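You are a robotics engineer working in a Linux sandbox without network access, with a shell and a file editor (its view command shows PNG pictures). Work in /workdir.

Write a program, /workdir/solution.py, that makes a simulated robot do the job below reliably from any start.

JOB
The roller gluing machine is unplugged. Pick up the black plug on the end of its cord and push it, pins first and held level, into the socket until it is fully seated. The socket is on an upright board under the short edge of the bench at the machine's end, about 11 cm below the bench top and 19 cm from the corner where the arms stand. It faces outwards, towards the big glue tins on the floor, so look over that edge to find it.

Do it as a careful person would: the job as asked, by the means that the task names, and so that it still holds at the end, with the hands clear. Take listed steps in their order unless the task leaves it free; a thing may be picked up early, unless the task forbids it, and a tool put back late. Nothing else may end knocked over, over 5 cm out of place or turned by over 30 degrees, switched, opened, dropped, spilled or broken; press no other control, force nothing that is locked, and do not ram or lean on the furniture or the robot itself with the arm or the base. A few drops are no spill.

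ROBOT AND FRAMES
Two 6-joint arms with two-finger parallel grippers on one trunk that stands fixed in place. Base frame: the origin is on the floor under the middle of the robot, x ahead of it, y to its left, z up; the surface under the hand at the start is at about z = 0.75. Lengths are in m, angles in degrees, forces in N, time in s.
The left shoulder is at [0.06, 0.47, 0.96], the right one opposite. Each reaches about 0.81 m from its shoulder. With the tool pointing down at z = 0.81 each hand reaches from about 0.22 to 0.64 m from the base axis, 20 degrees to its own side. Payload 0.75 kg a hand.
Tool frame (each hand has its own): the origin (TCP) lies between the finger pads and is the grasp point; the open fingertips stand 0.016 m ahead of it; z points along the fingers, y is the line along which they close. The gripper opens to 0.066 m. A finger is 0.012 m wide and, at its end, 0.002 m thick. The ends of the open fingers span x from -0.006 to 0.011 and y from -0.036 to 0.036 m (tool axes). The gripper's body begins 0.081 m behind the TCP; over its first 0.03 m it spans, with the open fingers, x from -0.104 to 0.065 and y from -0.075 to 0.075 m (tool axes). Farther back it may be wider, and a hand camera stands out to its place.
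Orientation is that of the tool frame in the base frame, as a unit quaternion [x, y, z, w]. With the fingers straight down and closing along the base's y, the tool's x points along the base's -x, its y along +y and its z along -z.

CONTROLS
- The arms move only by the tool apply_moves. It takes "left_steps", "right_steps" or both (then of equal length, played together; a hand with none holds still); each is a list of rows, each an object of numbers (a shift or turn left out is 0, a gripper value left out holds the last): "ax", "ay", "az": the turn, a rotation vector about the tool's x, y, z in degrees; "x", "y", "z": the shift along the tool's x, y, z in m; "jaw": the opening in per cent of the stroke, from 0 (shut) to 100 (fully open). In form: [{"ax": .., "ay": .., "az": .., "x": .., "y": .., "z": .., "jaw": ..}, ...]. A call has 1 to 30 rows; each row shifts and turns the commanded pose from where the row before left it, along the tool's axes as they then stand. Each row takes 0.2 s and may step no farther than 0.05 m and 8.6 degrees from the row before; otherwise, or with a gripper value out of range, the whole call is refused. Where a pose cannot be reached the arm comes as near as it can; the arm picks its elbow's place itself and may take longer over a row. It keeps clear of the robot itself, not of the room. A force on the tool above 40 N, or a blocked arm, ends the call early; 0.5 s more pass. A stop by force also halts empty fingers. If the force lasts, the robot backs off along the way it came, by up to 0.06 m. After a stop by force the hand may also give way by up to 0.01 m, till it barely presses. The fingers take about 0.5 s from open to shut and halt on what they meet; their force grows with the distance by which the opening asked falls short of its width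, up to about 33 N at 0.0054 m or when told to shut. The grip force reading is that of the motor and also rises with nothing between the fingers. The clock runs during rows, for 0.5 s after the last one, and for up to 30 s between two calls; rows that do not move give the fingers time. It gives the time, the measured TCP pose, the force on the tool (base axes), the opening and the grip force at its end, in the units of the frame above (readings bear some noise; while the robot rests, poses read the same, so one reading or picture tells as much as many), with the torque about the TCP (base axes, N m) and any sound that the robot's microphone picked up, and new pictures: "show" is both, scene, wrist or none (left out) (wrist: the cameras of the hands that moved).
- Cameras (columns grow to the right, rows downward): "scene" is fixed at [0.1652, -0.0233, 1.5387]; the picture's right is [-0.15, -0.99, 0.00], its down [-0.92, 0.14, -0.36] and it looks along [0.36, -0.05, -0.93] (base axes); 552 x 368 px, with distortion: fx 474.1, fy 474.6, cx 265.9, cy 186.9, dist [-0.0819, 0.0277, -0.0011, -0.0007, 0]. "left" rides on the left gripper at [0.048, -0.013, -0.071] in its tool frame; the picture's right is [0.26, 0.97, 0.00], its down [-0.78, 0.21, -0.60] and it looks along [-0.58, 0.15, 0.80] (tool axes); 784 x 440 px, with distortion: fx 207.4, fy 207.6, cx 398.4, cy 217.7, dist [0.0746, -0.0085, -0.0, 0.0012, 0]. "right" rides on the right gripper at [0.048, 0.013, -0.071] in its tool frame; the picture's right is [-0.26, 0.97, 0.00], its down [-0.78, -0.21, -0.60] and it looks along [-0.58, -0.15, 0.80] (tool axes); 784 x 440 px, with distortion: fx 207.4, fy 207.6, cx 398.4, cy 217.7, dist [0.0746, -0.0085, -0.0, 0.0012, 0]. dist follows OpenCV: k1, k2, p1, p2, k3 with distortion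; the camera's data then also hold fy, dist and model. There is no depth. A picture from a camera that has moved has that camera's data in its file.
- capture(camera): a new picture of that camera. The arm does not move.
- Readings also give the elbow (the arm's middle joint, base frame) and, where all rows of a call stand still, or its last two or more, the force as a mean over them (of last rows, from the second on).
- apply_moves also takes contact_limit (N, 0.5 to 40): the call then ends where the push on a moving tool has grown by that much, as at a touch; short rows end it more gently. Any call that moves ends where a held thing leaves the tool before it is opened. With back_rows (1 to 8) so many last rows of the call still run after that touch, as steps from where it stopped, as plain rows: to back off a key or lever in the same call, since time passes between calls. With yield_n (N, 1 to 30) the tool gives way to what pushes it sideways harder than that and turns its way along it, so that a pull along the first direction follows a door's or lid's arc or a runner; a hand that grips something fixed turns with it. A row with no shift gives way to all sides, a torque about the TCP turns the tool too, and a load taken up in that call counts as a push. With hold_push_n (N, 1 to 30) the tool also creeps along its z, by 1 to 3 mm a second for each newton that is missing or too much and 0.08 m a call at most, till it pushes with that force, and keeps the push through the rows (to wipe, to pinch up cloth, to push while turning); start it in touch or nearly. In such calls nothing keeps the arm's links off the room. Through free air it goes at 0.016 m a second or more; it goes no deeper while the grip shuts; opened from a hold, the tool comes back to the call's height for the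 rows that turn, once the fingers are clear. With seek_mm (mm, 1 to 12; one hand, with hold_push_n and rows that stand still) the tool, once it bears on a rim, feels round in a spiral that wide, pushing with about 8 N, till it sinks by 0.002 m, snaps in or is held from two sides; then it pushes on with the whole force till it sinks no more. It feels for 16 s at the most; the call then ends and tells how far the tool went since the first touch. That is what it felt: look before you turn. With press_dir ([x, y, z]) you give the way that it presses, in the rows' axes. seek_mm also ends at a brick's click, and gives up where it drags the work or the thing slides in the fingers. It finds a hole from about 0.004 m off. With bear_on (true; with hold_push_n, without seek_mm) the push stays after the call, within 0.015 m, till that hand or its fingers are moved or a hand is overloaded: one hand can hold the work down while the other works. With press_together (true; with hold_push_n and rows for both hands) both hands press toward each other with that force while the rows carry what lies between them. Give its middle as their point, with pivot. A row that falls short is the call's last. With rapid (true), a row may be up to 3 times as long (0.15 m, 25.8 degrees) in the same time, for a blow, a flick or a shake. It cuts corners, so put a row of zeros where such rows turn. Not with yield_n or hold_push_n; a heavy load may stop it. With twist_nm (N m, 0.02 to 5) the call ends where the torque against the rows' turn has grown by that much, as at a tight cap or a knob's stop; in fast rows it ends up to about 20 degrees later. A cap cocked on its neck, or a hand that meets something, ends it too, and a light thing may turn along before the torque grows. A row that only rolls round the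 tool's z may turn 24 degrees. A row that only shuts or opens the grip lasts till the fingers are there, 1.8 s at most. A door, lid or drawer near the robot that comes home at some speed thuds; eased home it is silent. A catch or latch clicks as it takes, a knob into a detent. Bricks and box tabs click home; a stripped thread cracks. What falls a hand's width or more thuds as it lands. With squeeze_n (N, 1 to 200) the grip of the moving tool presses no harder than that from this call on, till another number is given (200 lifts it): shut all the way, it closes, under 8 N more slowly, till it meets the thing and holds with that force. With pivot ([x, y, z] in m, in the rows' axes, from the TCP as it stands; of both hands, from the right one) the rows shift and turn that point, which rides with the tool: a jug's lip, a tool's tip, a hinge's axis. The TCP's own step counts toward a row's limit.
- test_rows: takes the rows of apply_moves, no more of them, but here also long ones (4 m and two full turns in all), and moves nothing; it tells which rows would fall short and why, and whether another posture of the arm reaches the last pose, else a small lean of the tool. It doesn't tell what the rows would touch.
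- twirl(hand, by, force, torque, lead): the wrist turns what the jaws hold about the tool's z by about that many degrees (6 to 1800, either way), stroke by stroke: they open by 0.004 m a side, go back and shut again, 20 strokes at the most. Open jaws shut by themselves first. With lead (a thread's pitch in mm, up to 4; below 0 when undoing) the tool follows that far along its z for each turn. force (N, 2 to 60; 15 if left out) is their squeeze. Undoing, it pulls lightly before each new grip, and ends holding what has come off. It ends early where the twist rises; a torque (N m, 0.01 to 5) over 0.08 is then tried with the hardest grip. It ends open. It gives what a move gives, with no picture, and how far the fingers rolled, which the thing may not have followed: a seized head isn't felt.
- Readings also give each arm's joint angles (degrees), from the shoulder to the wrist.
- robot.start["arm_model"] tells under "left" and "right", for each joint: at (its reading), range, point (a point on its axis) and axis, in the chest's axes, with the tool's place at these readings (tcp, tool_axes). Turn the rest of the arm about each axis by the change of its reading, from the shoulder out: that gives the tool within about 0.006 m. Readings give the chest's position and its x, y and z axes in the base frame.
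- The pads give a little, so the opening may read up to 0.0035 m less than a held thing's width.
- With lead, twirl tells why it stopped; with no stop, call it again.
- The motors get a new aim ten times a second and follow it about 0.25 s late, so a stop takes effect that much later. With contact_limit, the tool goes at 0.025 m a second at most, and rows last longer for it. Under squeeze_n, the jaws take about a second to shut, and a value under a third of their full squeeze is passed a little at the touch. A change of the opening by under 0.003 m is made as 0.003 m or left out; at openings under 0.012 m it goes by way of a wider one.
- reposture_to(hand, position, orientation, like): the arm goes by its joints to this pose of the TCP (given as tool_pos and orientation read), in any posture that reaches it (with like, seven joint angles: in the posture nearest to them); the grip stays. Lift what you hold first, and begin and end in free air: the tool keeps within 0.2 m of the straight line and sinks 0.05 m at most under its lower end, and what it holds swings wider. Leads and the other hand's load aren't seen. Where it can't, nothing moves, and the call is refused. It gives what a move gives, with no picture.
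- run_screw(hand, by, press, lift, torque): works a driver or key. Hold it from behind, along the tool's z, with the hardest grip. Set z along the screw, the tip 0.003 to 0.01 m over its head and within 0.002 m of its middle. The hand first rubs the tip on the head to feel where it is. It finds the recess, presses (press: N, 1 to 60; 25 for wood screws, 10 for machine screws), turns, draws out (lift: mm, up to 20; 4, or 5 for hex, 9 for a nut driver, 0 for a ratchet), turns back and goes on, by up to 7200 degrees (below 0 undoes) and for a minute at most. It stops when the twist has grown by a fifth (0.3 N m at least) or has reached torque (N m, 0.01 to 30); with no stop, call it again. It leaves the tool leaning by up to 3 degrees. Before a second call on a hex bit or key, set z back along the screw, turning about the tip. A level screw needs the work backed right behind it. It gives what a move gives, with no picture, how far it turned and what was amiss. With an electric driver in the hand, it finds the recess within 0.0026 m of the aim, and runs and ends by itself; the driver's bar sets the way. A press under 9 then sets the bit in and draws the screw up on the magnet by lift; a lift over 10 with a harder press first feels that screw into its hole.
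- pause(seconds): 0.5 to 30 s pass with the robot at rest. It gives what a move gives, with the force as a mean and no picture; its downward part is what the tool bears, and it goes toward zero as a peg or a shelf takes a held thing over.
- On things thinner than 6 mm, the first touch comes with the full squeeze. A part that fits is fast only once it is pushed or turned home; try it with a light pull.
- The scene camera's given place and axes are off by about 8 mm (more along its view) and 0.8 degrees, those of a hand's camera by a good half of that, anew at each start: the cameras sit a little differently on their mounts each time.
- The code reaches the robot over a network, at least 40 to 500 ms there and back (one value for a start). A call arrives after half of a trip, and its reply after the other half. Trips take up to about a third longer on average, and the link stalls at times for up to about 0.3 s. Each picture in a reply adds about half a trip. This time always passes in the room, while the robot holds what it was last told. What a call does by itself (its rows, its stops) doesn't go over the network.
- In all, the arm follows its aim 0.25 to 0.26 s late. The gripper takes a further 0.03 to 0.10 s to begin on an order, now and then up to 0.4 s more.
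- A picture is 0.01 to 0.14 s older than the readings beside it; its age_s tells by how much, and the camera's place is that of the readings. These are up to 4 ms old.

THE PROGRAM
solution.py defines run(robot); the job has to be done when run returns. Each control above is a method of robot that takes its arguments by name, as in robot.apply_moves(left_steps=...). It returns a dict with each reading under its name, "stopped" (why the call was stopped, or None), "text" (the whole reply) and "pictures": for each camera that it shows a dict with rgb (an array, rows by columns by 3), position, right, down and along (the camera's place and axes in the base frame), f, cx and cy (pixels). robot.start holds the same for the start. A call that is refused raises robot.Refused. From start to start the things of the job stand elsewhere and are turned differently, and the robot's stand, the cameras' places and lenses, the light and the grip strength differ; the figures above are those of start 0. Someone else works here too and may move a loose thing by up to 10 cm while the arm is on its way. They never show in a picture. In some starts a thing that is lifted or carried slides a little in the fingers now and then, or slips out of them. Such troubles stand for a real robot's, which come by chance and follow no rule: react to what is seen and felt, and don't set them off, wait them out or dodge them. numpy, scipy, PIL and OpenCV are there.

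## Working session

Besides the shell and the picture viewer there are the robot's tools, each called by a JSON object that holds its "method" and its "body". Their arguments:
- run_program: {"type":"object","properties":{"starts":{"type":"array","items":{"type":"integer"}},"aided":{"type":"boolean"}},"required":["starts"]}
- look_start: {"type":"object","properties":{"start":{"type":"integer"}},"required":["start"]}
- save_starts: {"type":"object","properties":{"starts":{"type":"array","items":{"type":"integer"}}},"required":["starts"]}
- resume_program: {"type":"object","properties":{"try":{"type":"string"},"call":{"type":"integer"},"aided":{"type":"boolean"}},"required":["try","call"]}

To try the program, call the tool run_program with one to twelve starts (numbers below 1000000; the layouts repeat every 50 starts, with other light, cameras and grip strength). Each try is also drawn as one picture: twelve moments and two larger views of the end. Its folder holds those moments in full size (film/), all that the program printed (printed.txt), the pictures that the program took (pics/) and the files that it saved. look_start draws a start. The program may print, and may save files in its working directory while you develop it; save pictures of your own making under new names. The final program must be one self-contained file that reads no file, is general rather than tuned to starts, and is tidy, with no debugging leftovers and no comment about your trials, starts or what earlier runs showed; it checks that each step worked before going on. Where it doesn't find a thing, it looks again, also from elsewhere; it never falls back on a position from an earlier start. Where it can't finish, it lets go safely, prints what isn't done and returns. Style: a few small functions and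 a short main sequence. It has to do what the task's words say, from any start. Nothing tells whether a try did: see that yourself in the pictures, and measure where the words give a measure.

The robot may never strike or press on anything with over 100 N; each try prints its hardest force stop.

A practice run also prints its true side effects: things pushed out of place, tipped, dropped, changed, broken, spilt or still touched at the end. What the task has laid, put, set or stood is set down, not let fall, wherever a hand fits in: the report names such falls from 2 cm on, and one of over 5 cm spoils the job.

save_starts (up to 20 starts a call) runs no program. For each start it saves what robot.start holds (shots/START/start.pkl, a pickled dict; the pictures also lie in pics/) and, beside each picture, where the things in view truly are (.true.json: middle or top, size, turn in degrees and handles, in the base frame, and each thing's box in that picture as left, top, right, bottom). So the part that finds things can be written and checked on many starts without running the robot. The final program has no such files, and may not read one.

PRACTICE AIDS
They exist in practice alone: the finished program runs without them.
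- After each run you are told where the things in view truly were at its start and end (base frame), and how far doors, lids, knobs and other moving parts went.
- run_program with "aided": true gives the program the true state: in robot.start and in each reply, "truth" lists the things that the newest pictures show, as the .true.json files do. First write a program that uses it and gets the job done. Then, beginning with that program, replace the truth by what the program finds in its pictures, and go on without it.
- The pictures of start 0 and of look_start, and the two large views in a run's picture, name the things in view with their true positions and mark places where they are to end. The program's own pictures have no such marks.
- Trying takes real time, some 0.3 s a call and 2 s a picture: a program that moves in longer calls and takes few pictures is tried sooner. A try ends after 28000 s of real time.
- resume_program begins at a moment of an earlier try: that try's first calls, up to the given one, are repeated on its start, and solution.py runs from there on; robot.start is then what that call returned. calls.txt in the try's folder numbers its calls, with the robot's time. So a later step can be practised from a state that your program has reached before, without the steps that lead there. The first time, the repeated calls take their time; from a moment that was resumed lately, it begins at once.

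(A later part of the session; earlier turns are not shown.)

```bash
cd /workdir && grep -n 'start_pins\|^   tips\|!!' runs/030_start0/debug.txt | grep -v ' plug \| socket ' | cut -c1-260 | head -150
```

```text
50:   tips [ -5.1 -25.6  61.9   3.9  -4.    3.1] T60/87
55:   tips [  1.1 -15.2  27.2   0.8  -0.6   0.3] T26/90
60:   tips [-0.2 -3.7 14.2 -0.8  0.1  0.4] T13/91
64:   tips [-0.1 -3.7 14.4 -1.   0.   0.4] T13/91
65:  c42 fetch_and_start>start_pins>go>reach>lead_to left p[520.3  48.8 678.2] q[ 36.3  63.5  71.6  69.4  21.2 -98.8] lag[ 0.   0.5 -0.2 -0.2 -0.5  0.1] w9.5 F[-11.6   9.5  10.1] {'stride': 0.01}
69:   tips [-1.5  0.6  5.7  0.1  0.6  0.1] T5/91
70:  c44 fetch_and_start>start_pins>go>reach>lead_to left p[521.1  46.1 678.1] q[ 36.4  63.9  70.9  69.4  21.3 -98.3] lag[ 0.2  0.5 -0.2  0.4 -0.8 -0.3] w9.5 F[-9.6  8.4 10.2] {'stride': 0.01}
74:   tips [-0.9  0.6  2.2  0.2  0.6  0.2] T2/91
75:  c46 fetch_and_start>start_pins>go>reach>lead_to left p[522.1  42.4 678.3] q[ 36.8  64.1  70.2  68.9  20.6 -97.3] lag[ 0.1  0.5 -0.   0.9 -0.7 -0.6] w9.5 F[-13.6  11.   12.1] {'stride': 0.01}
79:   tips [ 0.7  0.7 -1.4  0.9  0.1  0.3] T-2/90
80:  c48 fetch_and_start>start_pins>go>reach>lead_to left p[524.1  40.7 679.1] q[ 36.9  64.4  69.6  68.2  20.5 -95.7] lag[ 0.4  0.5  0.2  2.1 -0.6 -2.3] w9.5 F[-14.2  14.7  14.9] {'stride': 0.01}
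84:   tips [ 1.   0.6 -1.3  2.4  0.8  1.9] T-2/88
85:  c50 fetch_and_start>start_pins>go>reach>lead_to left p[525.1  39.4 680.6] q[ 37.   64.4  69.3  68.1  20.4 -95.5] lag[ 0.7  0.7  0.2  1.4 -1.  -1.2] w9.5 F[-15.4  17.4  18.1] {'stride': 0.01}
89:   tips [ 1.1  0.4 -1.   4.3  1.2  3.2] T-2/86
90:  c52 fetch_and_start>start_pins>go>reach>lead_to left p[526.6  43.8 678.1] q[ 36.7  64.3  70.1  69.7  19.5 -96.4] lag[-0.3 -2.5  0.7  0.5 -0.2 -0.8] w9.5 F[ 14.  -10.6 -16.1] {'stride': 0.01}
94:   tips [2.8 4.2 4.5 5.5 0.6 3.9] T4/85
95:  c54 fetch_and_start>start_pins>go>reach>lead_to left p[522.7  40.2 682.1] q[ 37.   63.8  70.7  71.4  20.1 -98. ] lag[ 0.2 -2.4  0.7  0.6  0.1 -0.7] w9.5 F[ 13.9  -9.7 -16.6] {'stride': 0.01}
99:   tips [-1.5 -0.6 -0.   5.7  0.9  4. ] T-1/85
100:  c56 fetch_and_start>start_pins>go>reach>lead_to left p[523.2  42.5 678.6] q[  36.5   64.3   70.6   73.8   20.9 -100.8] lag[-0.3  0.4  0.1  0.   0.1  0.1] w9.5 F[-7.6  4.6  8.2] {'stride': 0.01}
104:   tips [-0.   3.1  3.   5.6  0.9  4.1] T2/84
105:  c58 fetch_and_start>start_pins>go>reach>lead_to left p[524.2  50.7 680.1] q[  35.    63.9   74.6   94.5   23.  -122.5] lag[-0.2 -2.5  1.2  2.   0.2 -2.2] w9.5 F[ 13.2 -10.2 -16.1] {'stride': 0.01}
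109:   tips [ 5.2 -3.7  5.9  1.4  0.1  1.4] T5/89
110:  c60 fetch_and_start>start_pins>go>reach>lead_to left p[511.8  49.3 669.6] q[  35.5   64.5   75.5   95.1   23.7 -122.8] lag[ 0.1  0.5  0.4  0.4  0.  -0.8] w9.5 F[-4.5  3.5  5.1] {'stride': 0.01}
114:   tips [-8.9  6.6  4.6  1.9  0.9  2.8] T4/89
115:  c62 fetch_and_start>start_pins>go>reach>lead_to left p[518.1  45.4 675.4] q[  35.5   64.6   74.2   94.6   23.6 -122.1] lag[-0.4  0.4  0.3  1.5  0.1 -1.9] w9.5 F[-11.1   8.3  10.3] {'stride': 0.01}
119:   tips [-1.7  0.3  0.3  1.3  0.4  1.9] T0/90
120:  c64 fetch_and_start>start_pins>go>reach>lead_to left p[520.1  43.7 674.4] q[  35.6   65.1   73.4   94.7   23.5 -122. ] lag[ 0.4  0.5  0.3  1.2  0.2 -1.6] w9.5 F[-15.1  14.9  15.8] {'stride': 0.01}
124:   tips [ 0.3  1.4 -1.3  1.9  0.   2. ] T-1/89
125:  c66 fetch_and_start>start_pins>go>reach>lead_to left p[521.   42.2 675.8] q[  35.6   65.2   73.    94.7   23.7 -122.1] lag[ 0.5  0.7  0.1  0.8  0.5 -1. ] w9.5 F[-12.6  15.   16. ] {'stride': 0.01}
129:   tips [ 0.6  1.1 -1.4  4.4  0.1  3.4] T-2/87
130:  c68 fetch_and_start>start_pins>go>reach>lead_to left p[520.8  46.4 671.7] q[  34.6   66.    72.8   95.3   26.1 -123.5] lag[-0.4  0.2  1.2  1.2  0.5 -1.7] w9.5 F[ 0.  -1.5  3.6] {'stride': 0.01}
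134:   tips [-0.2  5.   3.3  3.6  1.7  4.4] T3/86
135:  c70 fetch_and_start>start_pins>go>reach>lead_to left p[520.1  44.3 675.6] q[  34.6   65.8   73.2   97.    26.9 -125.1] lag[-0.4 -2.5  1.   0.7  0.5 -1.1] w9.5 F[ 13.7 -10.2 -16.4] {'stride': 0.01}
139:   tips [-0.9  0.3  0.9  3.2  1.3  4. ] T0/87
140:  c72 fetch_and_start>start_pins>go>reach>lead_to left p[518.6  46.  674.8] q[  34.2   65.9   73.7   98.8   28.3 -127.6] lag[-0.3  0.5  0.5  0.2  0.1 -0.4] w9.5 F[ 0.8 -1.7  3.2] {'stride': 0.01}
144:   tips [-2.3  1.1  1.9  2.4  1.8  3.9] T1/88
145:  c74 fetch_and_start>start_pins>go>reach>lead_to left p[518.8  45.6 673.8] q[  34.2   66.2   73.7  100.1   28.4 -128.7] lag[-0.3  0.5  0.5  0.3  0.4 -0.7] w9.5 F[-1.   0.1  3.5] {'stride': 0.01}
149:   tips [-1.3  0.8  1.   2.2  1.6  3.4] T1/89
150:  c76 fetch_and_start>start_pins>go>reach>lead_to left p[517.6  53.3 673.5] q[  33.7   65.7   77.2  110.9   29.9 -140.5] lag[-0.4 -2.4  0.9  0.7  0.7 -1.1] w9.5 F[ 12.4  -9.  -16.4] {'stride': 0.01}
154:   tips [ 2.7 -2.4  7.8 -0.1  0.2  0.7] T7/91
155:  c78 fetch_and_start>start_pins>go>reach>lead_to left p[512.3  48.5 670.9] q[  34.7   65.7   77.5  112.3   29.  -141.4] lag[-0.1  0.7 -0.3 -0.5 -0.1  0.1] w9.5 F[-10.    9.2   9.6] {'stride': 0.01}
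159:   tips [-3.6  3.5  2.8  0.7 -0.3  0.8] T3/90
160:  c80 fetch_and_start>start_pins>go>reach>lead_to left p[515.9  46.4 672.3] q[  34.5   66.2   76.3  111.7   29.4 -140.9] lag[-0.4  0.4  0.1  0.5  0.5 -0.8] w9.5 F[-11.3   7.1   9.7] {'stride': 0.01}
164:   tips [ 1.1  0.4  0.8 -0.9  0.9  0.4] T0/91
165:  c82 fetch_and_start>start_pins>go>reach>lead_to left p[517.3  44.7 671.6] q[  35.    66.1   76.   112.    27.6 -140.8] lag[ 0.4 -2.6  0.1  0.2 -0.1 -0. ] w9.5 F[  5.2  -0.7 -13.7] {'stride': 0.01}
169:   tips [2.4 2.8 0.8 0.7 0.5 0.6] T0/88
170:  c84 fetch_and_start>start_pins>go>reach>lead_to left p[513.2  43.2 674.9] q[  35.4   65.4   77.1  113.    27.9 -141.3] lag[ 0.1 -2.4  0.6 -0.5  0.6  0.1] w9.5 F[ 14.3  -9.2 -16.5] {'stride': 0.01}
174:   tips [-1.8 -0.3 -0.7  2.9 -0.9  1.2] T-1/87
175:  c86 fetch_and_start>start_pins>go>reach>lead_to left p[515.4  40.8 674.5] q[  34.9   66.5   75.8  113.3   30.  -141.5] lag[-0.3  0.6 -0.1  0.1  0.5 -0.5] w9.5 F[-10.7   7.8  11.2] {'stride': 0.01}
179:   tips [-0.2  2.1 -0.7  7.4 -0.8  2.6] T-1/82
180:  c88 fetch_and_start>start_pins>go>reach>lead_to left p[515.8  45.2 672.6] q[  33.2   68.3   75.3  114.6   35.9 -143.5] lag[-0.5  0.4  0.1  0.2  0.8 -0.5] w9.5 F[-9.4  5.7  9.3] {'stride': 0.01}
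184:   tips [-0.3 -0.3  1.   3.1  0.8  2.5] T1/87
185:  c90 fetch_and_start>start_pins>go>reach>lead_to left p[514.8  45.3 671.2] q[  32.7   69.2   74.9  115.5   38.2 -144.6] lag[-0.6  0.5  0.1  0.5  0.8 -0.9] w9.5 F[-11.7   6.2   9.9] {'stride': 0.01}
189:   tips [-1.3  0.6  0.5  2.   1.4  2.4] T0/88
190:  c92 fetch_and_start>start_pins>go>reach>lead_to left p[516.1  42.4 671.6] q[  33.    69.6   74.5  117.1   38.2 -145.6] lag[ 0.5  0.4  0.2  0.4 -0.4 -0.8] w9.5 F[-7.2 10.3  9.9] {'stride': 0.01}
194:   tips [-0.2 -0.  -1.9  2.7  1.2  3.1] T-2/87
195:  c94 fetch_and_start>start_pins>go>reach>lead_to left p[516.2  45.3 670.9] q[  32.6   69.9   74.9  118.4   39.5 -147.5] lag[-0.4  0.1  1.1  0.4  0.3 -0.8] w9.5 F[ 4.1 -3.1  2.5] {'stride': 0.01}
199:   tips [-0.1  0.9  1.8  2.   1.9  3.1] T1/88
200:  c96 fetch_and_start>start_pins>go>reach>lead_to left p[513.5  42.7 670.8] q[  33.    70.    75.3  119.9   40.  -149.2] lag[ 0.1 -0.   1.1  0.5  0.6 -0.8] w9.5 F[ 4.3 -0.7  2.4] {'stride': 0.01}
204:   tips [-1.6  0.1 -1.1  2.1  1.4  2.4] T-2/88
205:  c98 fetch_and_start>start_pins>go>reach>lead_to left p[516.5  41.2 671.6] q[  33.4   69.9   75.   121.1   38.8 -149.4] lag[ 0.7  0.1  0.2  0.9 -0.2 -1.6] w9.5 F[-11.8  16.6  11.5] {'stride': 0.01}
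209:   tips [ 0.1  0.2 -1.5  4.3  1.9  4.5] T-2/86
210:  c100 fetch_and_start>start_pins>go>reach>lead_to left p[515.1  44.  671.3] q[  33.3   69.9   76.3  124.2   40.3 -152.8] lag[-0.5  0.   0.8 -0.1  0.5 -0.3] w9.5 F[ 4.9 -3.9  2.1] {'stride': 0.01}
214:   tips [-0.1  1.   2.3  3.8  2.4  4.2] T1/86
215:  c102 fetch_and_start>start_pins>go>reach>lead_to left p[511.6  40.8 672.2] q[  33.9   69.9   77.1  127.4   41.1 -155.5] lag[ 0.   0.   0.8 -0.   0.5 -0.7] w9.5 F[ 4.8 -2.3  1.7] {'stride': 0.01}
219:   tips [-1.8 -0.  -0.9  5.  -0.3  3.1] T-1/85
220:  c104 fetch_and_start>start_pins>go>reach>lead_to left p[509.9  50.1 670.1] q[  33.4   70.    79.6  132.    43.8 -161.3] lag[-0.5 -0.1  0.7  0.2  0.8 -0.7] w9.5 F[ 4.7 -4.2 -1.4] {'stride': 0.01}
224:   tips [ 0.4  1.5  9.5  4.2 -1.   0.9] T8/86
225:  c106 fetch_and_start>start_pins>go>reach>lead_to left p[506.3  44.4 669.5] q[  34.5   70.    79.7  133.9   43.2 -161.8] lag[-0.1 -0.1  0.6  0.1  0.1 -0.5] w9.5 F[-4.1  4.3  5.1] {'stride': 0.01}
229:   tips [-3.3  2.   3.   3.9 -2.   1.4] T2/86
230:  c108 fetch_and_start>start_pins>go>reach>lead_to left p[506.6  42.  669.7] q[  34.7   70.    79.3  133.7   42.6 -161.6] lag[-0.1 -0.1 -0.1 -0.3 -0.1 -0.3] w9.5 F[-8.9  8.4  8.2] {'stride': 0.01}
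234:   tips [-2.9  2.   0.8  4.5 -2.   1.4] T0/85
235:  c110 fetch_and_start>start_pins>go>reach>lead_to left p[509.   41.5 672.3] q[  34.6   70.    78.9  133.6   42.8 -161.4] lag[-0.6 -0.   0.1 -0.   0.5 -0.4] w9.5 F[-8.2  5.6  8.1] {'stride': 0.01}
239:   tips [-0.3 -0.9  0.2  4.2 -2.   1. ] T0/86
240:  c112 fetch_and_start>start_pins>go>reach>lead_to left p[510.   42.8 671.6] q[  34.5   69.9   79.   133.7   42.4 -161.4] lag[-0.5  0.   0.  -0.2  0.1 -0.3] w9.5 F[-7.8  4.   5.4] {'stride': 0.01}
244:   tips [ 0.6  0.6  1.6  4.1 -1.8  1.2] T1/85
245:  c114 fetch_and_start>start_pins>go>reach>lead_to left p[508.5  43.  670.6] q[  34.5   70.    79.2  133.7   42.6 -161.4] lag[-0.5 -0.   0.6 -0.2  0.6 -0.2] w9.5 F[ 5.4 -4.7 -0.7] {'stride': 0.01}
249:   tips [-1.1  1.1  1.8  4.8 -2.6  1.5] T1/85
250:  c116 fetch_and_start>start_pins>go>reach>lead_to left p[509.8  41.8 672.4] q[  34.5   70.    78.8  133.3   42.6 -161.1] lag[-0.5 -0.   0.2  0.2  0.6 -0.7] w9.5 F[-9.   6.3  8. ] {'stride': 0.01}
254:   tips [ 0.9 -1.   1.   4.5 -1.8  0.8] T0/86
255:  c118 fetch_and_start>start_pins>go>reach>lead_to left p[510.   42.2 672.4] q[  34.5   70.    78.9  133.6   42.7 -161.3] lag[-0.5 -0.   0.7 -0.1  0.5 -0.2] w9.5 F[ 4.6 -2.7  0.1] {'stride': 0.01}
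259:   tips [ 1.1 -0.8  1.4  4.2 -1.8  1.2] T1/86
260:  c120 fetch_and_start>start_pins>go>reach>lead_to left p[508.3  41.8 671.3] q[  34.7   70.    79.2  134.4   42.8 -162. ] lag[-0.1 -0.1  0.6 -0.4 -0.   0.1] w9.5 F[ 5.1 -1.   0.4] {'stride': 0.01}
264:   tips [-0.8  0.3  0.7  4.2 -2.4  1.1] T0/86
265:  c122 fetch_and_start>start_pins>go>reach>lead_to left p[510.4  49.7 671.8] q[  33.5   70.    79.7  132.8   44.4 -161.4] lag[-0.3 -0.1  0.6  0.   0.4 -0.5] w9.5 F[ 4.9 -3.8 -1.2] {'stride': 0.01}
269:   tips [ 1.2 -0.7  8.6  4.  -1.5  0.9] T8/86
270:  c124 fetch_and_start>start_pins>go>reach>lead_to left p[508.   46.  670.6] q[  34.2   70.    79.7  133.9   43.6 -161.6] lag[-0.  -0.1  0.   0.1 -0.3 -0.5] w9.5 F[-5.   4.7  4.8] {'stride': 0.01}
274:   tips [-1.6  0.6  3.6  4.2 -2.8  1.5] T3/86
275:  c126 fetch_and_start>start_pins>go>reach>lead_to left p[506.6  44.  668.3] q[  34.6   70.    79.6  134.    42.5 -161.9] lag[-0.1 -0.  -0.4 -0.2  0.2 -0.4] w9.5 F[-8.5  7.2  5.5] {'stride': 0.01}
279:   tips [-2.1  3.5  2.8  4.8 -2.6  1.4] T2/85
280:  c128 fetch_and_start>start_pins>go>reach>lead_to left p[509.3  42.7 671.7] q[  34.4   70.    78.9  132.8   42.6 -161. ] lag[-0.3 -0.   0.   0.7  0.7 -0.8] w9.5 F[-8.7  4.8  6.7] {'stride': 0.01}
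284:   tips [ 0.   0.2  1.5  4.5 -2.   1.1] T1/85
285:  c130 fetch_and_start>start_pins>go>reach>lead_to left p[509.4  42.6 672.1] q[  34.4   69.9   78.9  132.9   42.6 -161. ] lag[-0.3  0.  -0.  -0.1  0.7 -0.2] w9.5 F[-6.4  3.   6.4] {'stride': 0.01}
289:   tips [ 0.1 -0.2  1.5  4.5 -2.   1. ] T1/85
290:  c132 fetch_and_start>start_pins>go>reach>lead_to left p[509.2  42.2 672.6] q[  34.4   70.    78.9  133.    43.1 -161.2] lag[-0.3 -0.1  0.  -0.1  0.2 -0. ] w9.5 F[-8.9  5.6  7.4] {'stride': 0.01}
294:   tips [-0.2 -1.3  1.   4.1 -1.8  0.9] T0/86
295:  c134 fetch_and_start>start_pins>go>reach>lead_to left p[509.2  42.3 671.6] q[  34.4   70.    78.8  132.8   42.6 -160.7] lag[-0.  -0.1  0.1  0.3  0.  -0.6] w9.5 F[-9.8  7.6  6.5] {'stride': 0.01}
299:   tips [-0.5  0.1  1.1  4.7 -2.1  1.3] T0/85
300:  c136 fetch_and_start>start_pins>go>reach>lead_to left p[509.3  41.2 672.2] q[  34.5   70.    78.7  132.7   42.4 -160.6] lag[-0.1 -0.   0.2  0.1  0.2 -0.5] w9.5 F[-10.5   9.8   7.8] {'stride': 0.01}
304:   tips [-0.3 -0.5 -0.   4.5 -2.   1.2] T-1/85
305:  c138 fetch_and_start>start_pins>go>reach>lead_to left p[509.4  41.3 672.6] q[  34.5   70.    78.7  132.8   42.6 -160.8] lag[-0.5 -0.   0.7 -0.2  0.6 -0.3] w9.5 F[ 3.5 -3.4 -1. ] {'stride': 0.01}
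309:   tips [-0.  -0.9  0.2  4.6 -2.   1.2] T0/85
310:  c140 fetch_and_start>start_pins>go>reach>lead_to left p[509.7  41.6 672.7] q[  34.4   69.9   78.7  132.7   42.6 -160.7] lag[-0.4  0.   0.8  0.1  0.6 -0.4] w9.5 F[ 2.4 -3.7  0.7] {'stride': 0.01}
314:   tips [ 0.3 -1.   0.6  4.5 -1.5  1.1] T0/85
315:  c142 fetch_and_start>start_pins>go>reach>lead_to left p[509.3  42.7 671.7] q[  34.4   70.1   78.9  133.1   42.9 -160.7] lag[-0.4 -0.1  0.8 -0.   0.3 -0.5] w9.5 F[ 4.7 -3.1 -0.1] {'stride': 0.01}
319:   tips [-0.2 -0.3  1.1  4.6 -2.4  1.6] T1/85
320:  c144 fetch_and_start>start_pins>go>reach>lead_to left p[509.2  42.7 671.7] q[  34.4   70.    78.9  133.    42.7 -160.7] lag[-0.4 -0.   0.8 -0.   0.1 -0.6] w9.5 F[-0.3 -2.   2.1] {'stride': 0.01}
324:   tips [-0.2 -0.1  1.4  4.4 -2.1  1.4] T1/85
325:  c146 fetch_and_start>start_pins>go>reach>lead_to left p[509.2  42.7 671.7] q[  34.4   70.    78.9  133.    42.7 -160.7] lag[-0.4 -0.   0.8 -0.   0.1 -0.5] w9.5 F[-0.1 -0.8  2.3] {'stride': 0.01}
329:   tips [-0.3 -0.1  1.4  4.5 -2.2  1.5] T1/85
330:  c148 fetch_and_start>start_pins>go>reach>lead_to left p[510.5  48.7 672.8] q[  33.5   70.    79.6  132.7   44.3 -161.2] lag[-0.4 -0.   0.8 -0.2  0.5 -0.4] w9.5 F[ 4.2 -2.8 -0.6] {'stride': 0.01}
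334:   tips [ 1.2 -0.6  8.7  4.  -1.8  0.9] T8/86
335:  c150 fetch_and_start>start_pins>go>reach>lead_to left p[507.5  42.7 672.3] q[  34.3   70.    79.2  133.    43.5 -160.9] lag[-0.2 -0.1  0.1  0.4 -0.1 -0.7] w9.5 F[-8.8  7.6  6. ] {'stride': 0.01}
339:   tips [-1.9 -0.9  1.2  3.9 -1.8  1.4] T1/86
340:  c152 fetch_and_start>start_pins>go>reach>lead_to left p[508.1  42.1 670.8] q[  34.6   70.    79.   133.4   42.6 -161.1] lag[-0.2 -0.  -0.1 -0.1  0.1 -0.3] w9.5 F[-8.3  7.5  7.1] {'stride': 0.01}
344:   tips [-1.4  1.   0.8  4.8 -2.1  1.4] T0/85
345:  c154 fetch_and_start>start_pins>go>reach>lead_to left p[509.   41.8 672.3] q[  34.5   70.    78.9  133.2   42.8 -161. ] lag[-0.5 -0.   0.  -0.   0.5 -0.4] w9.5 F[-8.2  5.   7.7] {'stride': 0.01}
349:   tips [ 0.3 -1.5  0.6  4.3 -1.5  1. ] T0/86
350:  c156 fetch_and_start>start_pins>go>reach>lead_to left p[508.3  43.1 670.7] q[  34.5   70.    79.2  133.8   42.8 -161.3] lag[-0.1 -0.1  0.5 -0.3 -0.2 -0.1] w9.5 F[ 4.3 -1.4 -0.6] {'stride': 0.01}
354:   tips [-1.   1.1  1.9  5.1 -2.9  1.6] T2/85
355:  c158 fetch_and_start>start_pins>go>reach>lead_to left p[507.   43.  669.4] q[  34.6   70.    79.3  133.3   42.4 -161.2] lag[-0.2 -0.  -0.3 -0.   0.2 -0.3] w9.5 F[-7.4  6.4  5.5] {'stride': 0.01}
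359:   tips [-1.1  2.1  2.1  5.4 -2.7  1.2] T2/85
360:  c160 fetch_and_start>start_pins>go>reach>lead_to left p[508.8  41.1 672.3] q[  34.6   70.    78.8  133.2   42.7 -161.3] lag[-0.2 -0.  -0.2  0.1  0.6 -0.2] w9.5 F[-7.5  5.2  5.9] {'stride': 0.01}
419:   tips [ -7.9 -26.   59.7   5.2  -5.2   4. ] T58/86
424:   tips [  0.7 -14.5  28.6   0.4  -0.8   0.9] T28/91
429:   tips [-0.1 -1.4 14.2 -0.2  0.3  0.5] T13/91
433:   tips [-0.  -1.4 14.3 -0.3  0.4  0.5] T13/91
434:  c210 fetch_and_start>start_pins>go>reach>lead_to left p[518.9  54.1 674.7] q[  35.6   63.4   74.1   81.4   21.1 -109.7] lag[ 0.1  0.5 -0.2 -0.5 -0.5  0.5] w9.5 F[-9.4  9.1  9.9] {'stride': 0.01}
438:   tips [-0.   1.2  7.2 -0.4 -0.4  0.2] T6/91
439:  c212 fetch_and_start>start_pins>go>reach>lead_to left p[518.6  48.7 675.5] q[  36.2   63.7   73.2   80.    20.7 -107.4] lag[-0.   0.5  0.1  1.  -0.4 -1.6] w9.5 F[-10.8   9.1   9.1] {'stride': 0.01}
443:   tips [-0.6  0.6  2.4 -0.2 -0.5  0.2] T2/91
444:  c214 fetch_and_start>start_pins>go>reach>lead_to left p[519.6  44.9 675.8] q[  36.5   64.1   72.2   78.4   20.6 -105.4] lag[ 0.1  0.4  0.2  1.3 -0.6 -1.8] w9.5 F[-11.5   9.9   9.5] {'stride': 0.01}
448:   tips [ 0.   0.6 -1.7  0.  -0.3  0.3] T-2/91
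449:  c216 fetch_and_start>start_pins>go>reach>lead_to left p[520.1  41.4 675.9] q[  36.7   64.4   71.3   77.4   20.6 -104.1] lag[ 0.2  0.5  0.2  0.9 -0.8 -1.2] w9.5 F[-12.8  11.7  12.3] {'stride': 0.01}
453:   tips [ 0.1  0.5 -4.6  0.  -0.3  0.4] T-5/91
454:  c218 fetch_and_start>start_pins>go>reach>lead_to left p[521.   40.  675.9] q[  36.8   64.7   70.7   76.2   20.5 -103. ] lag[ 0.4  0.6  0.1  1.1 -1.  -1.2] w9.5 F[-14.8  14.8  15.8] {'stride': 0.01}
458:   tips [ 0.2  0.8 -6.6  0.8  0.3  0.6] T-6/91
459:  c220 fetch_and_start>start_pins>go>reach>lead_to left p[521.9  38.6 676.1] q[  37.1   64.7   70.4   75.6   19.9 -101.8] lag[ 0.5  0.7 -0.   1.3 -0.7 -1.4] w9.5 F[-15.9  18.1  18.3] {'stride': 0.01}
463:   tips [ 0.1  0.5 -7.7  0.1  1.8  0.9] T-8/91
469:   tips 0.72 [ 1.6  1.2 -8.9 -0.6 -1.1  0.5] T-8/92
472:   tips 0.68 [ 0.3  0.6 -7.8 -1.   0.3  1.1] T-8/92
483:  !! 235 press_home>push>press>drive None snap []
490:   tips 0.69 [  1.6   0.1 -19.   -0.4  -1.9  -0.1] T-19/90
```

```bash
cd /workdir && cat > dev/entries.py <<'EOF'
import sys,re,glob,numpy as np
for n in sys.argv[1:]:
  for d in sorted(glob.glob(f'runs/{n}_start*')):
    try: L=open(d+'/debug.txt').read().split('\n')
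    except: continue
    out=[];last=''
    for l in L:
        if 'start_pins' in l: last='s'
        elif 'bring_to' in l: last='b'
        elif 'press_home' in l: last='p'
        m=re.match(r'   tips \[(.*)\]',l)
        if m and last=='s':
            v=np.array(m.group(1).split(),float); out.append(f'({v[0]:.1f},{v[1]:.1f},{v[2]:.1f}|{np.linalg.norm(v[3:]):.0f})')
        if 'TROUBLE' in l: out.append('TROUBLE')
    print(d[5:],len(out),' '.join(out[:14]))
EOF
python dev/entries.py 026 027 028 029 030
```

```text
026_start11 8 (-0.4,-3.7,14.4|1) (-0.3,-0.1,7.3|1) (1.5,-0.3,4.6|1) (0.8,0.5,1.5|1) (0.6,0.3,-0.3|2) (0.7,0.7,-5.7|2) (0.4,0.7,-6.8|2) (0.0,0.7,-7.8|3)
026_start14 8 (-0.9,-3.7,14.7|1) (-0.8,0.7,8.3|1) (-0.7,1.1,4.7|1) (-1.5,1.7,2.6|1) (-0.4,-0.9,-0.1|1) (0.2,0.9,-5.1|1) (0.3,0.8,-6.3|1) (0.4,1.1,-9.1|1)
026_start15 8 (0.3,-4.7,13.4|1) (-1.4,1.1,7.2|1) (-1.7,1.6,4.1|1) (-1.4,1.7,2.4|1) (0.1,-0.1,0.5|1) (-0.6,1.6,-3.2|1) (-0.1,1.4,-5.5|1) (0.3,1.8,-7.4|2)
026_start2 8 (-1.9,-5.4,11.9|1) (-2.2,2.2,7.2|1) (-1.7,1.1,3.5|1) (-2.6,1.2,2.4|1) (-0.9,1.5,2.1|1) (-0.5,1.1,-1.3|1) (0.8,1.6,-5.9|3) (0.5,1.5,-8.0|2)
026_start6 6 TROUBLE TROUBLE TROUBLE TROUBLE TROUBLE TROUBLE
026_start7 7 (-1.4,-4.1,14.3|1) (-1.0,1.3,7.4|1) (-1.0,-0.3,1.9|1) (-0.1,0.6,-2.5|0) (-0.1,1.0,-5.1|0) (0.2,1.2,-6.7|1) (0.6,1.4,-8.5|1)
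027_start23 4 TROUBLE TROUBLE TROUBLE TROUBLE
027_start3 9 TROUBLE (-0.8,-4.4,14.3|1) (0.3,0.6,7.1|1) (-1.6,0.0,1.0|0) (-0.1,0.5,-2.9|1) (-0.0,1.1,-6.4|0) (0.1,0.8,-6.8|1) (0.1,0.5,-6.9|2) (0.4,0.9,-9.9|1)
027_start6 9 (-0.2,-2.6,14.0|1) (0.4,0.7,7.9|1) (0.9,-0.3,4.0|1) (-0.3,0.8,0.5|1) (-0.1,0.1,-2.4|1) (-0.2,-0.3,-2.6|3) (0.2,-0.1,-5.6|2) (-0.1,-1.0,-6.2|2) (0.2,0.4,-11.3|2)
027_start8 9 TROUBLE TROUBLE (-1.5,-5.0,14.8|2) (-0.4,-1.1,7.4|1) (-0.5,-1.2,2.3|1) (0.1,0.6,-2.6|1) (0.2,0.7,-4.7|1) (0.2,0.9,-5.7|0) (0.5,1.6,-8.1|2)
028_start23 9 TROUBLE (-0.1,-2.9,13.8|2) (-0.9,1.7,8.1|1) (-0.3,0.1,4.8|1) (0.0,0.7,2.7|1) (-1.5,0.8,-1.6|2) (0.1,1.0,-3.7|0) (0.3,1.1,-5.3|1) (0.6,1.5,-7.6|1)
028_start3 17 TROUBLE TROUBLE TROUBLE (0.2,-6.5,12.7|7) (-2.9,2.6,5.7|3) (-3.0,3.0,3.9|3) (-0.4,1.6,2.8|3) (-2.2,3.4,0.6|2) (-2.9,2.7,1.3|2) (-3.6,3.3,1.8|2) (-1.9,1.5,2.7|2) (-1.5,1.1,1.1|2) (-0.7,0.4,-1.9|1) (-0.1,0.1,-4.5|1)
028_start53 10 TROUBLE TROUBLE (1.0,-5.0,13.5|1) (-0.2,-0.1,7.7|1) (0.1,0.8,3.9|1) (0.5,-0.9,1.7|1) (0.3,0.2,-1.9|1) (-0.1,0.2,-4.5|0) (0.1,0.2,-5.6|1) (0.3,0.7,-7.2|1)
028_start58 8 TROUBLE (-4.2,-2.5,14.3|1) (-1.8,1.9,7.2|0) (-0.8,0.6,2.8|1) (-0.3,0.9,-2.7|1) (-0.1,0.6,-5.6|0) (0.3,0.5,-6.6|2) (0.3,0.7,-9.2|3)
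028_start8 8 TROUBLE (-2.5,-5.7,16.1|2) (-1.2,0.5,8.6|1) (-2.8,1.8,2.6|1) (-0.6,1.0,-1.2|1) (-0.1,0.3,-4.4|1) (0.4,0.6,-6.5|1) (0.4,1.1,-8.0|0)
029_start12 9 (-1.9,-2.9,12.1|2) (-1.2,0.8,6.3|1) (-0.1,1.0,4.6|1) (-0.7,-0.3,1.0|1) (1.0,0.3,-2.0|1) (0.5,0.5,-4.7|1) (0.6,0.8,-6.2|1) (0.5,0.9,-6.9|1) (0.7,1.6,-10.5|2)
029_start16 7 (-2.0,-3.2,13.8|1) (-1.8,0.6,7.1|1) (-0.8,1.2,2.8|1) (0.5,-0.1,-0.4|1) (0.7,1.0,-2.8|2) (0.4,-1.2,-6.5|4) (0.3,2.0,-9.5|4)
029_start17 8 (-1.4,-4.1,14.9|2) (-1.3,2.2,9.2|1) (-0.8,-0.4,4.8|1) (-1.5,1.6,2.9|1) (-0.6,1.8,2.3|1) (-0.6,0.4,0.6|1) (0.7,0.3,-5.0|1) (0.4,0.7,-7.2|2)
029_start18 7 (1.1,-3.6,14.1|1) (-0.7,-0.2,7.7|1) (0.2,1.0,5.4|1) (-0.5,0.6,2.3|1) (-0.6,1.4,-3.4|3) (-0.1,0.8,-6.3|1) (0.4,1.0,-7.3|1)
029_start19 9 TROUBLE (-2.3,-3.9,14.5|1) (0.7,0.4,7.7|1) (-1.0,-0.5,1.5|1) (0.7,0.4,-1.5|1) (0.8,0.8,-1.7|2) (-0.3,0.5,-4.4|2) (0.0,0.9,-6.4|2) (0.1,0.9,-9.3|3)
029_start20 7 (-0.1,-4.2,15.4|1) (-1.6,2.4,9.2|1) (-0.6,1.2,4.1|1) (-0.9,0.7,1.5|0) (-0.2,0.7,-1.8|0) (0.2,1.0,-6.7|2) (0.3,1.2,-8.0|2)
029_start21 7 (-0.0,-3.2,12.8|1) (-0.0,1.2,7.3|1) (0.4,-0.2,2.8|1) (-0.1,0.5,-1.4|1) (-0.3,0.9,-5.0|1) (-0.1,0.8,-6.7|1) (0.1,1.1,-9.0|3)
029_start22 7 (-0.5,-2.8,15.0|1) (0.6,-0.4,7.7|1) (0.6,-0.6,2.7|1) (-0.6,0.1,0.8|2) (-0.5,-0.2,-1.8|3) (0.2,0.5,-6.1|1) (0.1,1.1,-10.5|2)
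030_start0 68 (-0.1,-3.7,14.4|1) (-1.5,0.6,5.7|1) (-0.9,0.6,2.2|1) (0.7,0.7,-1.4|1) (1.0,0.6,-1.3|3) (1.1,0.4,-1.0|5) (2.8,4.2,4.5|7) (-1.5,-0.6,-0.0|7) (-0.0,3.1,3.0|7) (5.2,-3.7,5.9|2) (-8.9,6.6,4.6|4) (-1.7,0.3,0.3|2) (0.3,1.4,-1.3|3) (0.6,1.1,-1.4|6)
030_start27 25 (-1.1,-4.3,12.4|1) (1.1,0.6,6.8|0) (0.3,0.0,5.0|2) (-1.2,-0.3,1.9|1) (0.8,0.3,0.8|1) (1.1,0.9,0.9|2) (2.0,2.0,-0.4|6) (-1.5,0.3,0.4|6) (-1.1,-0.4,-0.3|6) (-0.9,0.1,0.9|6) (0.0,0.1,1.5|5) (0.3,-0.3,3.2|4) (0.2,1.7,8.7|6) (-0.3,1.1,6.5|5)
030_start29 8 (-2.4,-5.6,14.2|1) (-0.7,0.9,6.8|1) (-0.0,0.1,3.9|0) (-1.7,-0.4,-0.1|1) (-0.3,0.3,-3.4|1) (0.1,0.2,-5.9|1) (0.4,1.4,-9.0|6) (-0.3,0.8,-7.8|3)
030_start9 13 (-2.5,-3.5,15.6|1) (-0.1,1.7,8.7|1) (-0.0,2.3,5.4|0) (-1.4,0.4,3.3|2) (2.2,-0.0,1.7|2) (0.0,-1.5,-0.6|1) (-0.3,0.2,-3.9|2) (-0.6,0.5,-6.0|4) (-0.6,0.3,-6.2|3) (-0.1,0.7,-7.1|6) (-0.1,0.7,-7.2|6) (0.5,0.6,-6.9|3) (0.6,0.6,-7.2|4)
```

```bash
cd /workdir && grep -n 'press_home\|^   finger\|^   tips 0\|!!' runs/030_start9/debug.txt | grep -v ' plug \| socket ' | sed 's/press_home>//' | cut -c1-230 | head -70; ls runs/030_start9 runs/030_start29
```

```text
140:  c79 relax left p[516.8 -21.7 676.8] q[ 46.9  68.8  63.4  93.5   0.6 -98. ] lag[ -0.1  -0.9   0.1 -16.   -0.1  16.2] w9.5 F[-3.3  4.4  0.6] {'rest': 1}
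141:  c80 grip left p[520.  -19.3 677. ] q[ 46.7  68.9  63.2  56.5   0.3 -60.4] lag[  0.1  -0.9   0.3  20.9   0.1 -21.4] w29.3 F[ 1.1  0.4 -3.4] {'jaw': 45, 'rest': 2}
142:  c81 go>reach>lead_to left p[508.3  19.  697.3] q[ 45.1  60.1  76.   73.2   0.4 -77.7] lag[ -0.1  -2.4   1.  -17.1  -0.3  16.9] w29.5 F[  6.3  -4.5 -17.1] {'stride': 0.01}
143:  c82 go>reach>lead_to left p[518.1  22.5 659.2] q[  43.1   66.8   68.6   46.4    5.3 -108.6] lag[-0.2  0.4  0.2  1.8 -0.4 -2.5] w65.5 F[-9.7  3.5 12.4] {'jaw': 100}
145:   tips 0.76 [ 0.   0.4 -8.4 -1.3  0.9  1.6] T-8/92
146:  c84 go>reach>lead_to left p[510.3   4.9 648.1] q[  45.6   69.5   66.3   46.9    1.6 -108.7] lag[ 0.   0.4 -0.   1.7 -0.4 -1.9] w65.5 F[-7.1  2.4 13.2] {'stride': 0.01}
148:   tips 0.77 [-0.3  0.5 -6.8 -2.   1.2  1.7] T-8/92
149:  c86 push>grip left p[510.6   3.1 649.3] q[  45.7   69.6   65.9   41.1    1.7 -103. ] lag[-0.1  0.4  0.3  7.6 -0.5 -7.6] w0.0 F[-6.1  2.  11.8] {'jaw': 0, 'rest': 2}
150:  c87 push>go>reach>lead_to left p[509.6   1.7 650. ] q[  46.    69.5   66.2   40.9    0.9 -103.1] lag[ 0.1  0.5  0.8  0.3 -0.6 -0.5] w0.0 F[1.3 2.1 4. ] {'stride': 0.01}
151:   finger [-3.5 -4.7 40.3  4.1 -3.6 -0.4]
152:  c88 push>press left p[506.7  -1.2 650. ] q[  46.3   69.5   66.1   43.5    1.  -105.8] lag[ 0.7  0.3 -0.3 -2.6 -0.6  2.5] w0.0 F[-4.8  3.7 10.4] {'rest': 2}
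153:   finger 6 [-6.1 -5.  37.   4.2 -3.1 -0.5]
154:  c89 push>press left p[505.   -3.5 650.2] q[  46.6   69.6   66.    38.9    0.8 -100.8] lag[ 1.8 -0.  -0.6  4.6 -0.4 -5. ] w0.0 F[-5.3  7.9 12.4] {'rest': 2}
155:   finger 12 [-7.4 -5.4 34.4  4.  -3.2 -0.4]
156:  c90 push>press left p[503.5  -7.3 651.7] q[ 47.   69.6  65.8  37.4   0.6 -99.2] lag[ 2.5 -0.3 -0.7  1.5 -0.4 -1.7] w0.0 F[-6.9 11.7 15.4] {'rest': 2}
157:   finger 17 [-8.4 -7.3 30.5  3.8 -3.1 -0.8]
158:  c91 push>press left p[503.9  -8.  652.2] q[  47.    69.6   65.7   51.9    0.5 -113.6] lag[  3.7  -0.6  -1.  -14.5  -0.3  14.4] w0.0 F[-5.3 15.  15.5] {'rest': 2}
159:   finger 22 [-7.8 -7.9 29.9  3.6 -3.1 -0.9]
160:  c92 push>press left p[503.9 -10.2 652.9] q[ 47.   69.8  65.1  36.8   1.2 -98.5] lag[  4.6  -0.9  -0.7  15.1  -0.3 -15.2] w0.0 F[-8.4 17.5 18.6] {'rest': 2}
161:   finger 27 [-7.6 -8.7 27.7  3.5 -2.8 -0.7]
162:  c93 push>press left p[506.2 -10.2 654.7] q[ 47.   69.7  65.   32.7   0.8 -94.5] lag[ 5.7 -1.  -1.1  4.1 -0.5 -4. ] w0.0 F[-3.9 19.2 17.5] {'rest': 2}
163:   finger 32 [ -5.1 -10.5  28.2   3.4  -3.1  -1.1]
164:  c94 push>press left p[508.   -9.5 655.6] q[  46.8   69.7   65.    57.3    0.4 -118.9] lag[  7.   -1.3  -1.4 -24.5  -0.3  24.4] w0.0 F[ 1.3 20.1 14.4] {'rest': 2}
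165:   finger 38 [ -3.3 -11.3  29.2   3.1  -3.4  -1.3]
166:  c95 push>relax left p[510.1  -8.8 656.8] q[ 46.7  69.7  64.9  27.3   0.3 -88.8] lag[ -0.   -0.9   0.3  30.   -0.1 -30.2] w0.0 F[-5.4  0.5  3. ] {'rest': 1}
167:  c96 push>go>reach>lead_to left p[506.   13.3 671.9] q[  45.8   64.4   72.5   43.7   -0.4 -105.6] lag[ -0.3  -2.1   0.9 -16.8  -0.5  16.5] w0.0 F[ 12.2  -4.3 -16. ] {'stride': 0.01}
168:  c97 push>grip left p[506.4  15.2 671.7] q[ 45.5  64.2  72.7  31.8   0.  -93.8] lag[-0.1 -2.   0.7 -4.9 -0.9  4.7] w65.5 F[  8.1  -3.6 -14.3] {'jaw': 100, 'rest': 2}
170:   tips 0.77 [ -0.7   0.2 -13.4  -0.4  -0.1   1.3] T-15/90
171:  c99 go>reach>lead_to left p[508.9   4.4 649.6] q[ 46.   69.2  67.1  30.6   0.1 -93.3] lag[-0.1  0.8 -0.6  0.9  0.2 -1.1] w65.5 F[-9.3  2.7 12.2] {'stride': 0.01}
173:   tips 0.75 [ -0.8   0.1 -15.3  -0.3   0.1   1. ] T-15/90
174:  c101 push>grip left p[509.    4.2 649.5] q[ 46.   69.2  67.1  30.2   0.  -93. ] lag[-0.1  0.8 -0.7  1.3  0.3 -1.4] w0.0 F[-8.   2.2 10.2] {'jaw': 0, 'rest': 2}
175:  c102 push>go>reach>lead_to left p[509.   -1.3 652.8] q[ 46.3  69.3  66.1  21.9   0.6 -83.9] lag[ 0.   0.6 -0.2  8.8 -0.3 -8.7] w0.0 F[-10.9   3.1  11.1] {'stride': 0.01}
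176:  c103 push>go>reach>lead_to left p[508.7  -0.5 651.4] q[  46.3   69.4   66.3   47.5    0.4 -109.6] lag[  0.1   0.5   0.8 -16.9  -0.7  17. ] w0.0 F[2.2 0.  4.6] {'stride': 0.01}
177:   finger [-4.8 -8.2 35.   4.1 -3.4 -0.8]
178:  c104 push>press left p[504.6  -7.7 653.6] q[ 47.   69.4  65.8  32.3   0.4 -94.2] lag[  0.1   0.4  -0.1  15.3  -0.3 -15.5] w0.0 F[-8.3  3.3 11.4] {'rest': 2}
179:   finger 6 [ -7.9 -11.1  27.4   3.8  -2.9  -1.1]
180:  c105 push>press left p[505.7  -8.8 651. ] q[ 47.   70.1  64.9  34.    0.5 -95.7] lag[ 1.8 -0.5  0.2 -1.7 -0.8  1.7] w0.0 F[-13.1  10.3  15.7] {'rest': 2}
181:   finger 12 [-6.7 -8.6 26.3  3.6 -3.  -1. ]
182:  c106 push>press left p[506.   -8.6 648.4] q[ 47.   70.6  64.6  19.9   0.4 -81.6] lag[  2.7  -0.8  -0.3  14.1  -0.5 -14.2] w0.0 F[-13.6  14.3  17.1] {'rest': 2}
183:   finger 17 [-6.5 -6.  26.4  3.7 -3.1 -1. ]
184:  c107 push>press left p[507.3  -8.6 649. ] q[ 46.9  70.6  64.5  29.1   0.1 -90.6] lag[ 3.7 -1.1 -0.4 -9.1 -0.8  9. ] w0.0 F[-7.5 16.2 13.9] {'rest': 2}
185:   finger 22 [-5.1 -6.6 26.5  3.3 -3.4 -1.2]
186:  c108 push>press left p[507.4  -8.5 648.8] q[ 46.9  70.6  64.5  28.8   0.1 -90.2] lag[ 4.6 -1.3 -0.7  0.2 -0.4 -0.5] w0.0 F[-5.5 17.2 13.6] {'rest': 2}
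187:   finger 27 [-5.  -6.4 26.6  3.3 -3.4 -1.2]
188:  c109 push>press left p[507.4  -8.5 648.8] q[  46.9   70.6   64.4   51.8    0.2 -113.2] lag[  5.6  -1.6  -0.9 -23.2  -0.6  22.8] w0.0 F[-2.1 18.  11.7] {'rest': 2}
189:   finger 32 [-5.  -6.4 26.6  3.3 -3.5 -1. ]
190:  c110 push>press left p[504.9  -9.4 647.1] q[ 46.9  70.8  64.   29.7   1.6 -91.3] lag[  6.6  -2.   -0.8  22.   -0.5 -22. ] w0.0 F[-3.  19.4 10.8] {'rest': 2}
191:   finger 38 [-7.7 -4.6 25.3  3.7 -2.7 -0.2]
192:  c111 push>relax left p[505.5  -9.9 648.5] q[ 46.9  70.7  64.   29.6   1.6 -91.1] lag[-0.1 -0.8  0.2  0.1 -0.2 -0.2] w0.0 F[-8.4  2.8  6.1] {'rest': 1}
193:  c112 push>go>reach>lead_to left p[499.5  13.6 661.6] q[ 46.   65.3  72.2  30.4   0.7 -92.4] lag[-0.5 -1.9  0.3 -1.1 -0.2  0.9] w0.0 F[ 11.5  -4.9 -15.6] {'stride': 0.01}
194:  c113 push>grip left p[500.1  15.  661.4] q[ 45.8  65.2  72.3  33.8   0.8 -95.7] lag[-0.3 -1.8  0.2 -4.5 -0.4  4.1] w65.9 F[  9.2  -4.  -14.8] {'jaw': 100, 'rest': 2}
196:   tips 0.78 [ -0.6  -0.1 -16.   -0.5   0.    0.8] T-16/90
197:  c115 go>reach>lead_to left p[510.9   2.9 650.7] q[ 46.   69.4  66.4  10.5   0.2 -71.5] lag[  0.    0.6  -0.1  23.7  -0.4 -24. ] w65.9 F[-8.7  2.3 11.5] {'stride': 0.01}
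199:   tips 0.75 [ -0.7  -0.1 -15.8   0.1   0.    0.7] T-16/90
200:  c117 push>grip left p[512.5   1.4 651.1] q[ 46.   69.7  65.8   8.9   0.4 -69.8] lag[  0.    0.3   0.5  25.3  -0.6 -25.6] w0.0 F[-11.2   3.1  12.3] {'jaw': 0, 'rest': 2}
201:  c118 push>go>reach>lead_to left p[509.9  -1.4 651.2] q[ 46.3  69.7  65.8   7.5   0.2 -68.4] lag[ 0.   0.3  1.   1.3 -0.7 -1.6] w0.0 F[-1.5  0.9  5.2] {'stride': 0.01}
202:  c119 push>go>reach>lead_to left p[509.4  -1.3 650.7] q[ 46.3  69.7  65.9  29.2   0.2 -90.3] lag[  0.1   0.2   1.2 -20.4  -0.8  20.3] w0.0 F[0.4 1.  4.2] {'stride': 0.01}
203:  c120 push>go>reach>lead_to left p[509.4  -1.3 650.7] q[ 46.3  69.7  65.9  28.5   0.2 -89.7] lag[  0.1   0.2   1.2 -19.7  -1.   19.7] w0.0 F[0.9 0.6 3.9] {'stride': 0.01}
204:  c121 push>go>reach>lead_to left p[509.5  -0.9 650.2] q[ 46.3  69.7  66.   28.6  -0.1 -89.6] lag[  0.1   0.2   1.1 -19.8  -0.9  19.6] w0.0 F[ 3.8 -0.2  2.4] {'stride': 0.01}
205:   finger [-3.7 -7.8 34.1  4.4 -3.8 -0.7]
206:  c122 push>press left p[505.4  -7.8 652.5] q[ 47.   69.7  65.6  27.5  -0.1 -88.8] lag[ 0.2  0.2  0.2  1.  -0.7 -1. ] w0.0 F[-8.6  2.8  9.5] {'rest': 2}
207:   finger 6 [ -6.9 -10.7  26.8   4.2  -3.   -1.1]
208:  c123 push>press left p[506.   -8.8 650.2] q[  46.9   70.3   64.8   43.1    0.5 -103.9] lag[  1.8  -0.6   0.4 -15.4  -0.5  15.3] w0.0 F[-14.2  10.2  15.4] {'rest': 2}
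209:   finger 12 [-6.3 -8.4 25.7  3.9 -3.2 -0.7]
210:  c124 push>press left p[506.5  -8.6 650.1] q[ 46.9  70.3  64.7  37.3   0.5 -98. ] lag[ 2.8 -0.7 -0.3  5.8 -0.8 -6. ] w0.0 F[-9.1 13.  13.4] {'rest': 2}
211:   finger 17 [-5.8 -8.3 25.9  3.8 -3.3 -0.6]
212:  c125 push>press left p[506.9  -8.6 650.4] q[ 46.9  70.3  64.7  27.8   0.2 -88.6] lag[ 3.7 -0.9 -0.6  9.4 -0.7 -9.5] w0.0 F[-1.2 14.8  8.6] {'rest': 2}
213:   finger 22 [-5.4 -8.6 26.   3.9 -3.3 -0.9]
214:  c126 push>press left p[507.   -8.6 650.3] q[ 46.9  70.4  64.7  38.5   0.3 -99.1] lag[  4.6  -1.2  -0.8 -10.7  -1.1  10.4] w0.0 F[-4.6 15.5 11.8] {'rest': 2}
215:   finger 27 [-5.3 -8.5 26.   3.8 -3.4 -0.8]
runs/030_start29:
calls.txt
ckpt47.pkl
ckpt65.pkl
debug.txt
film
film.png
log.pkl
pics
printed.txt
solution.py

runs/030_start9:
calls.txt
ckpt53.pkl
ckpt81.pkl
debug.txt
film
film.png
log.pkl
pics
printed.txt
solution.py
```

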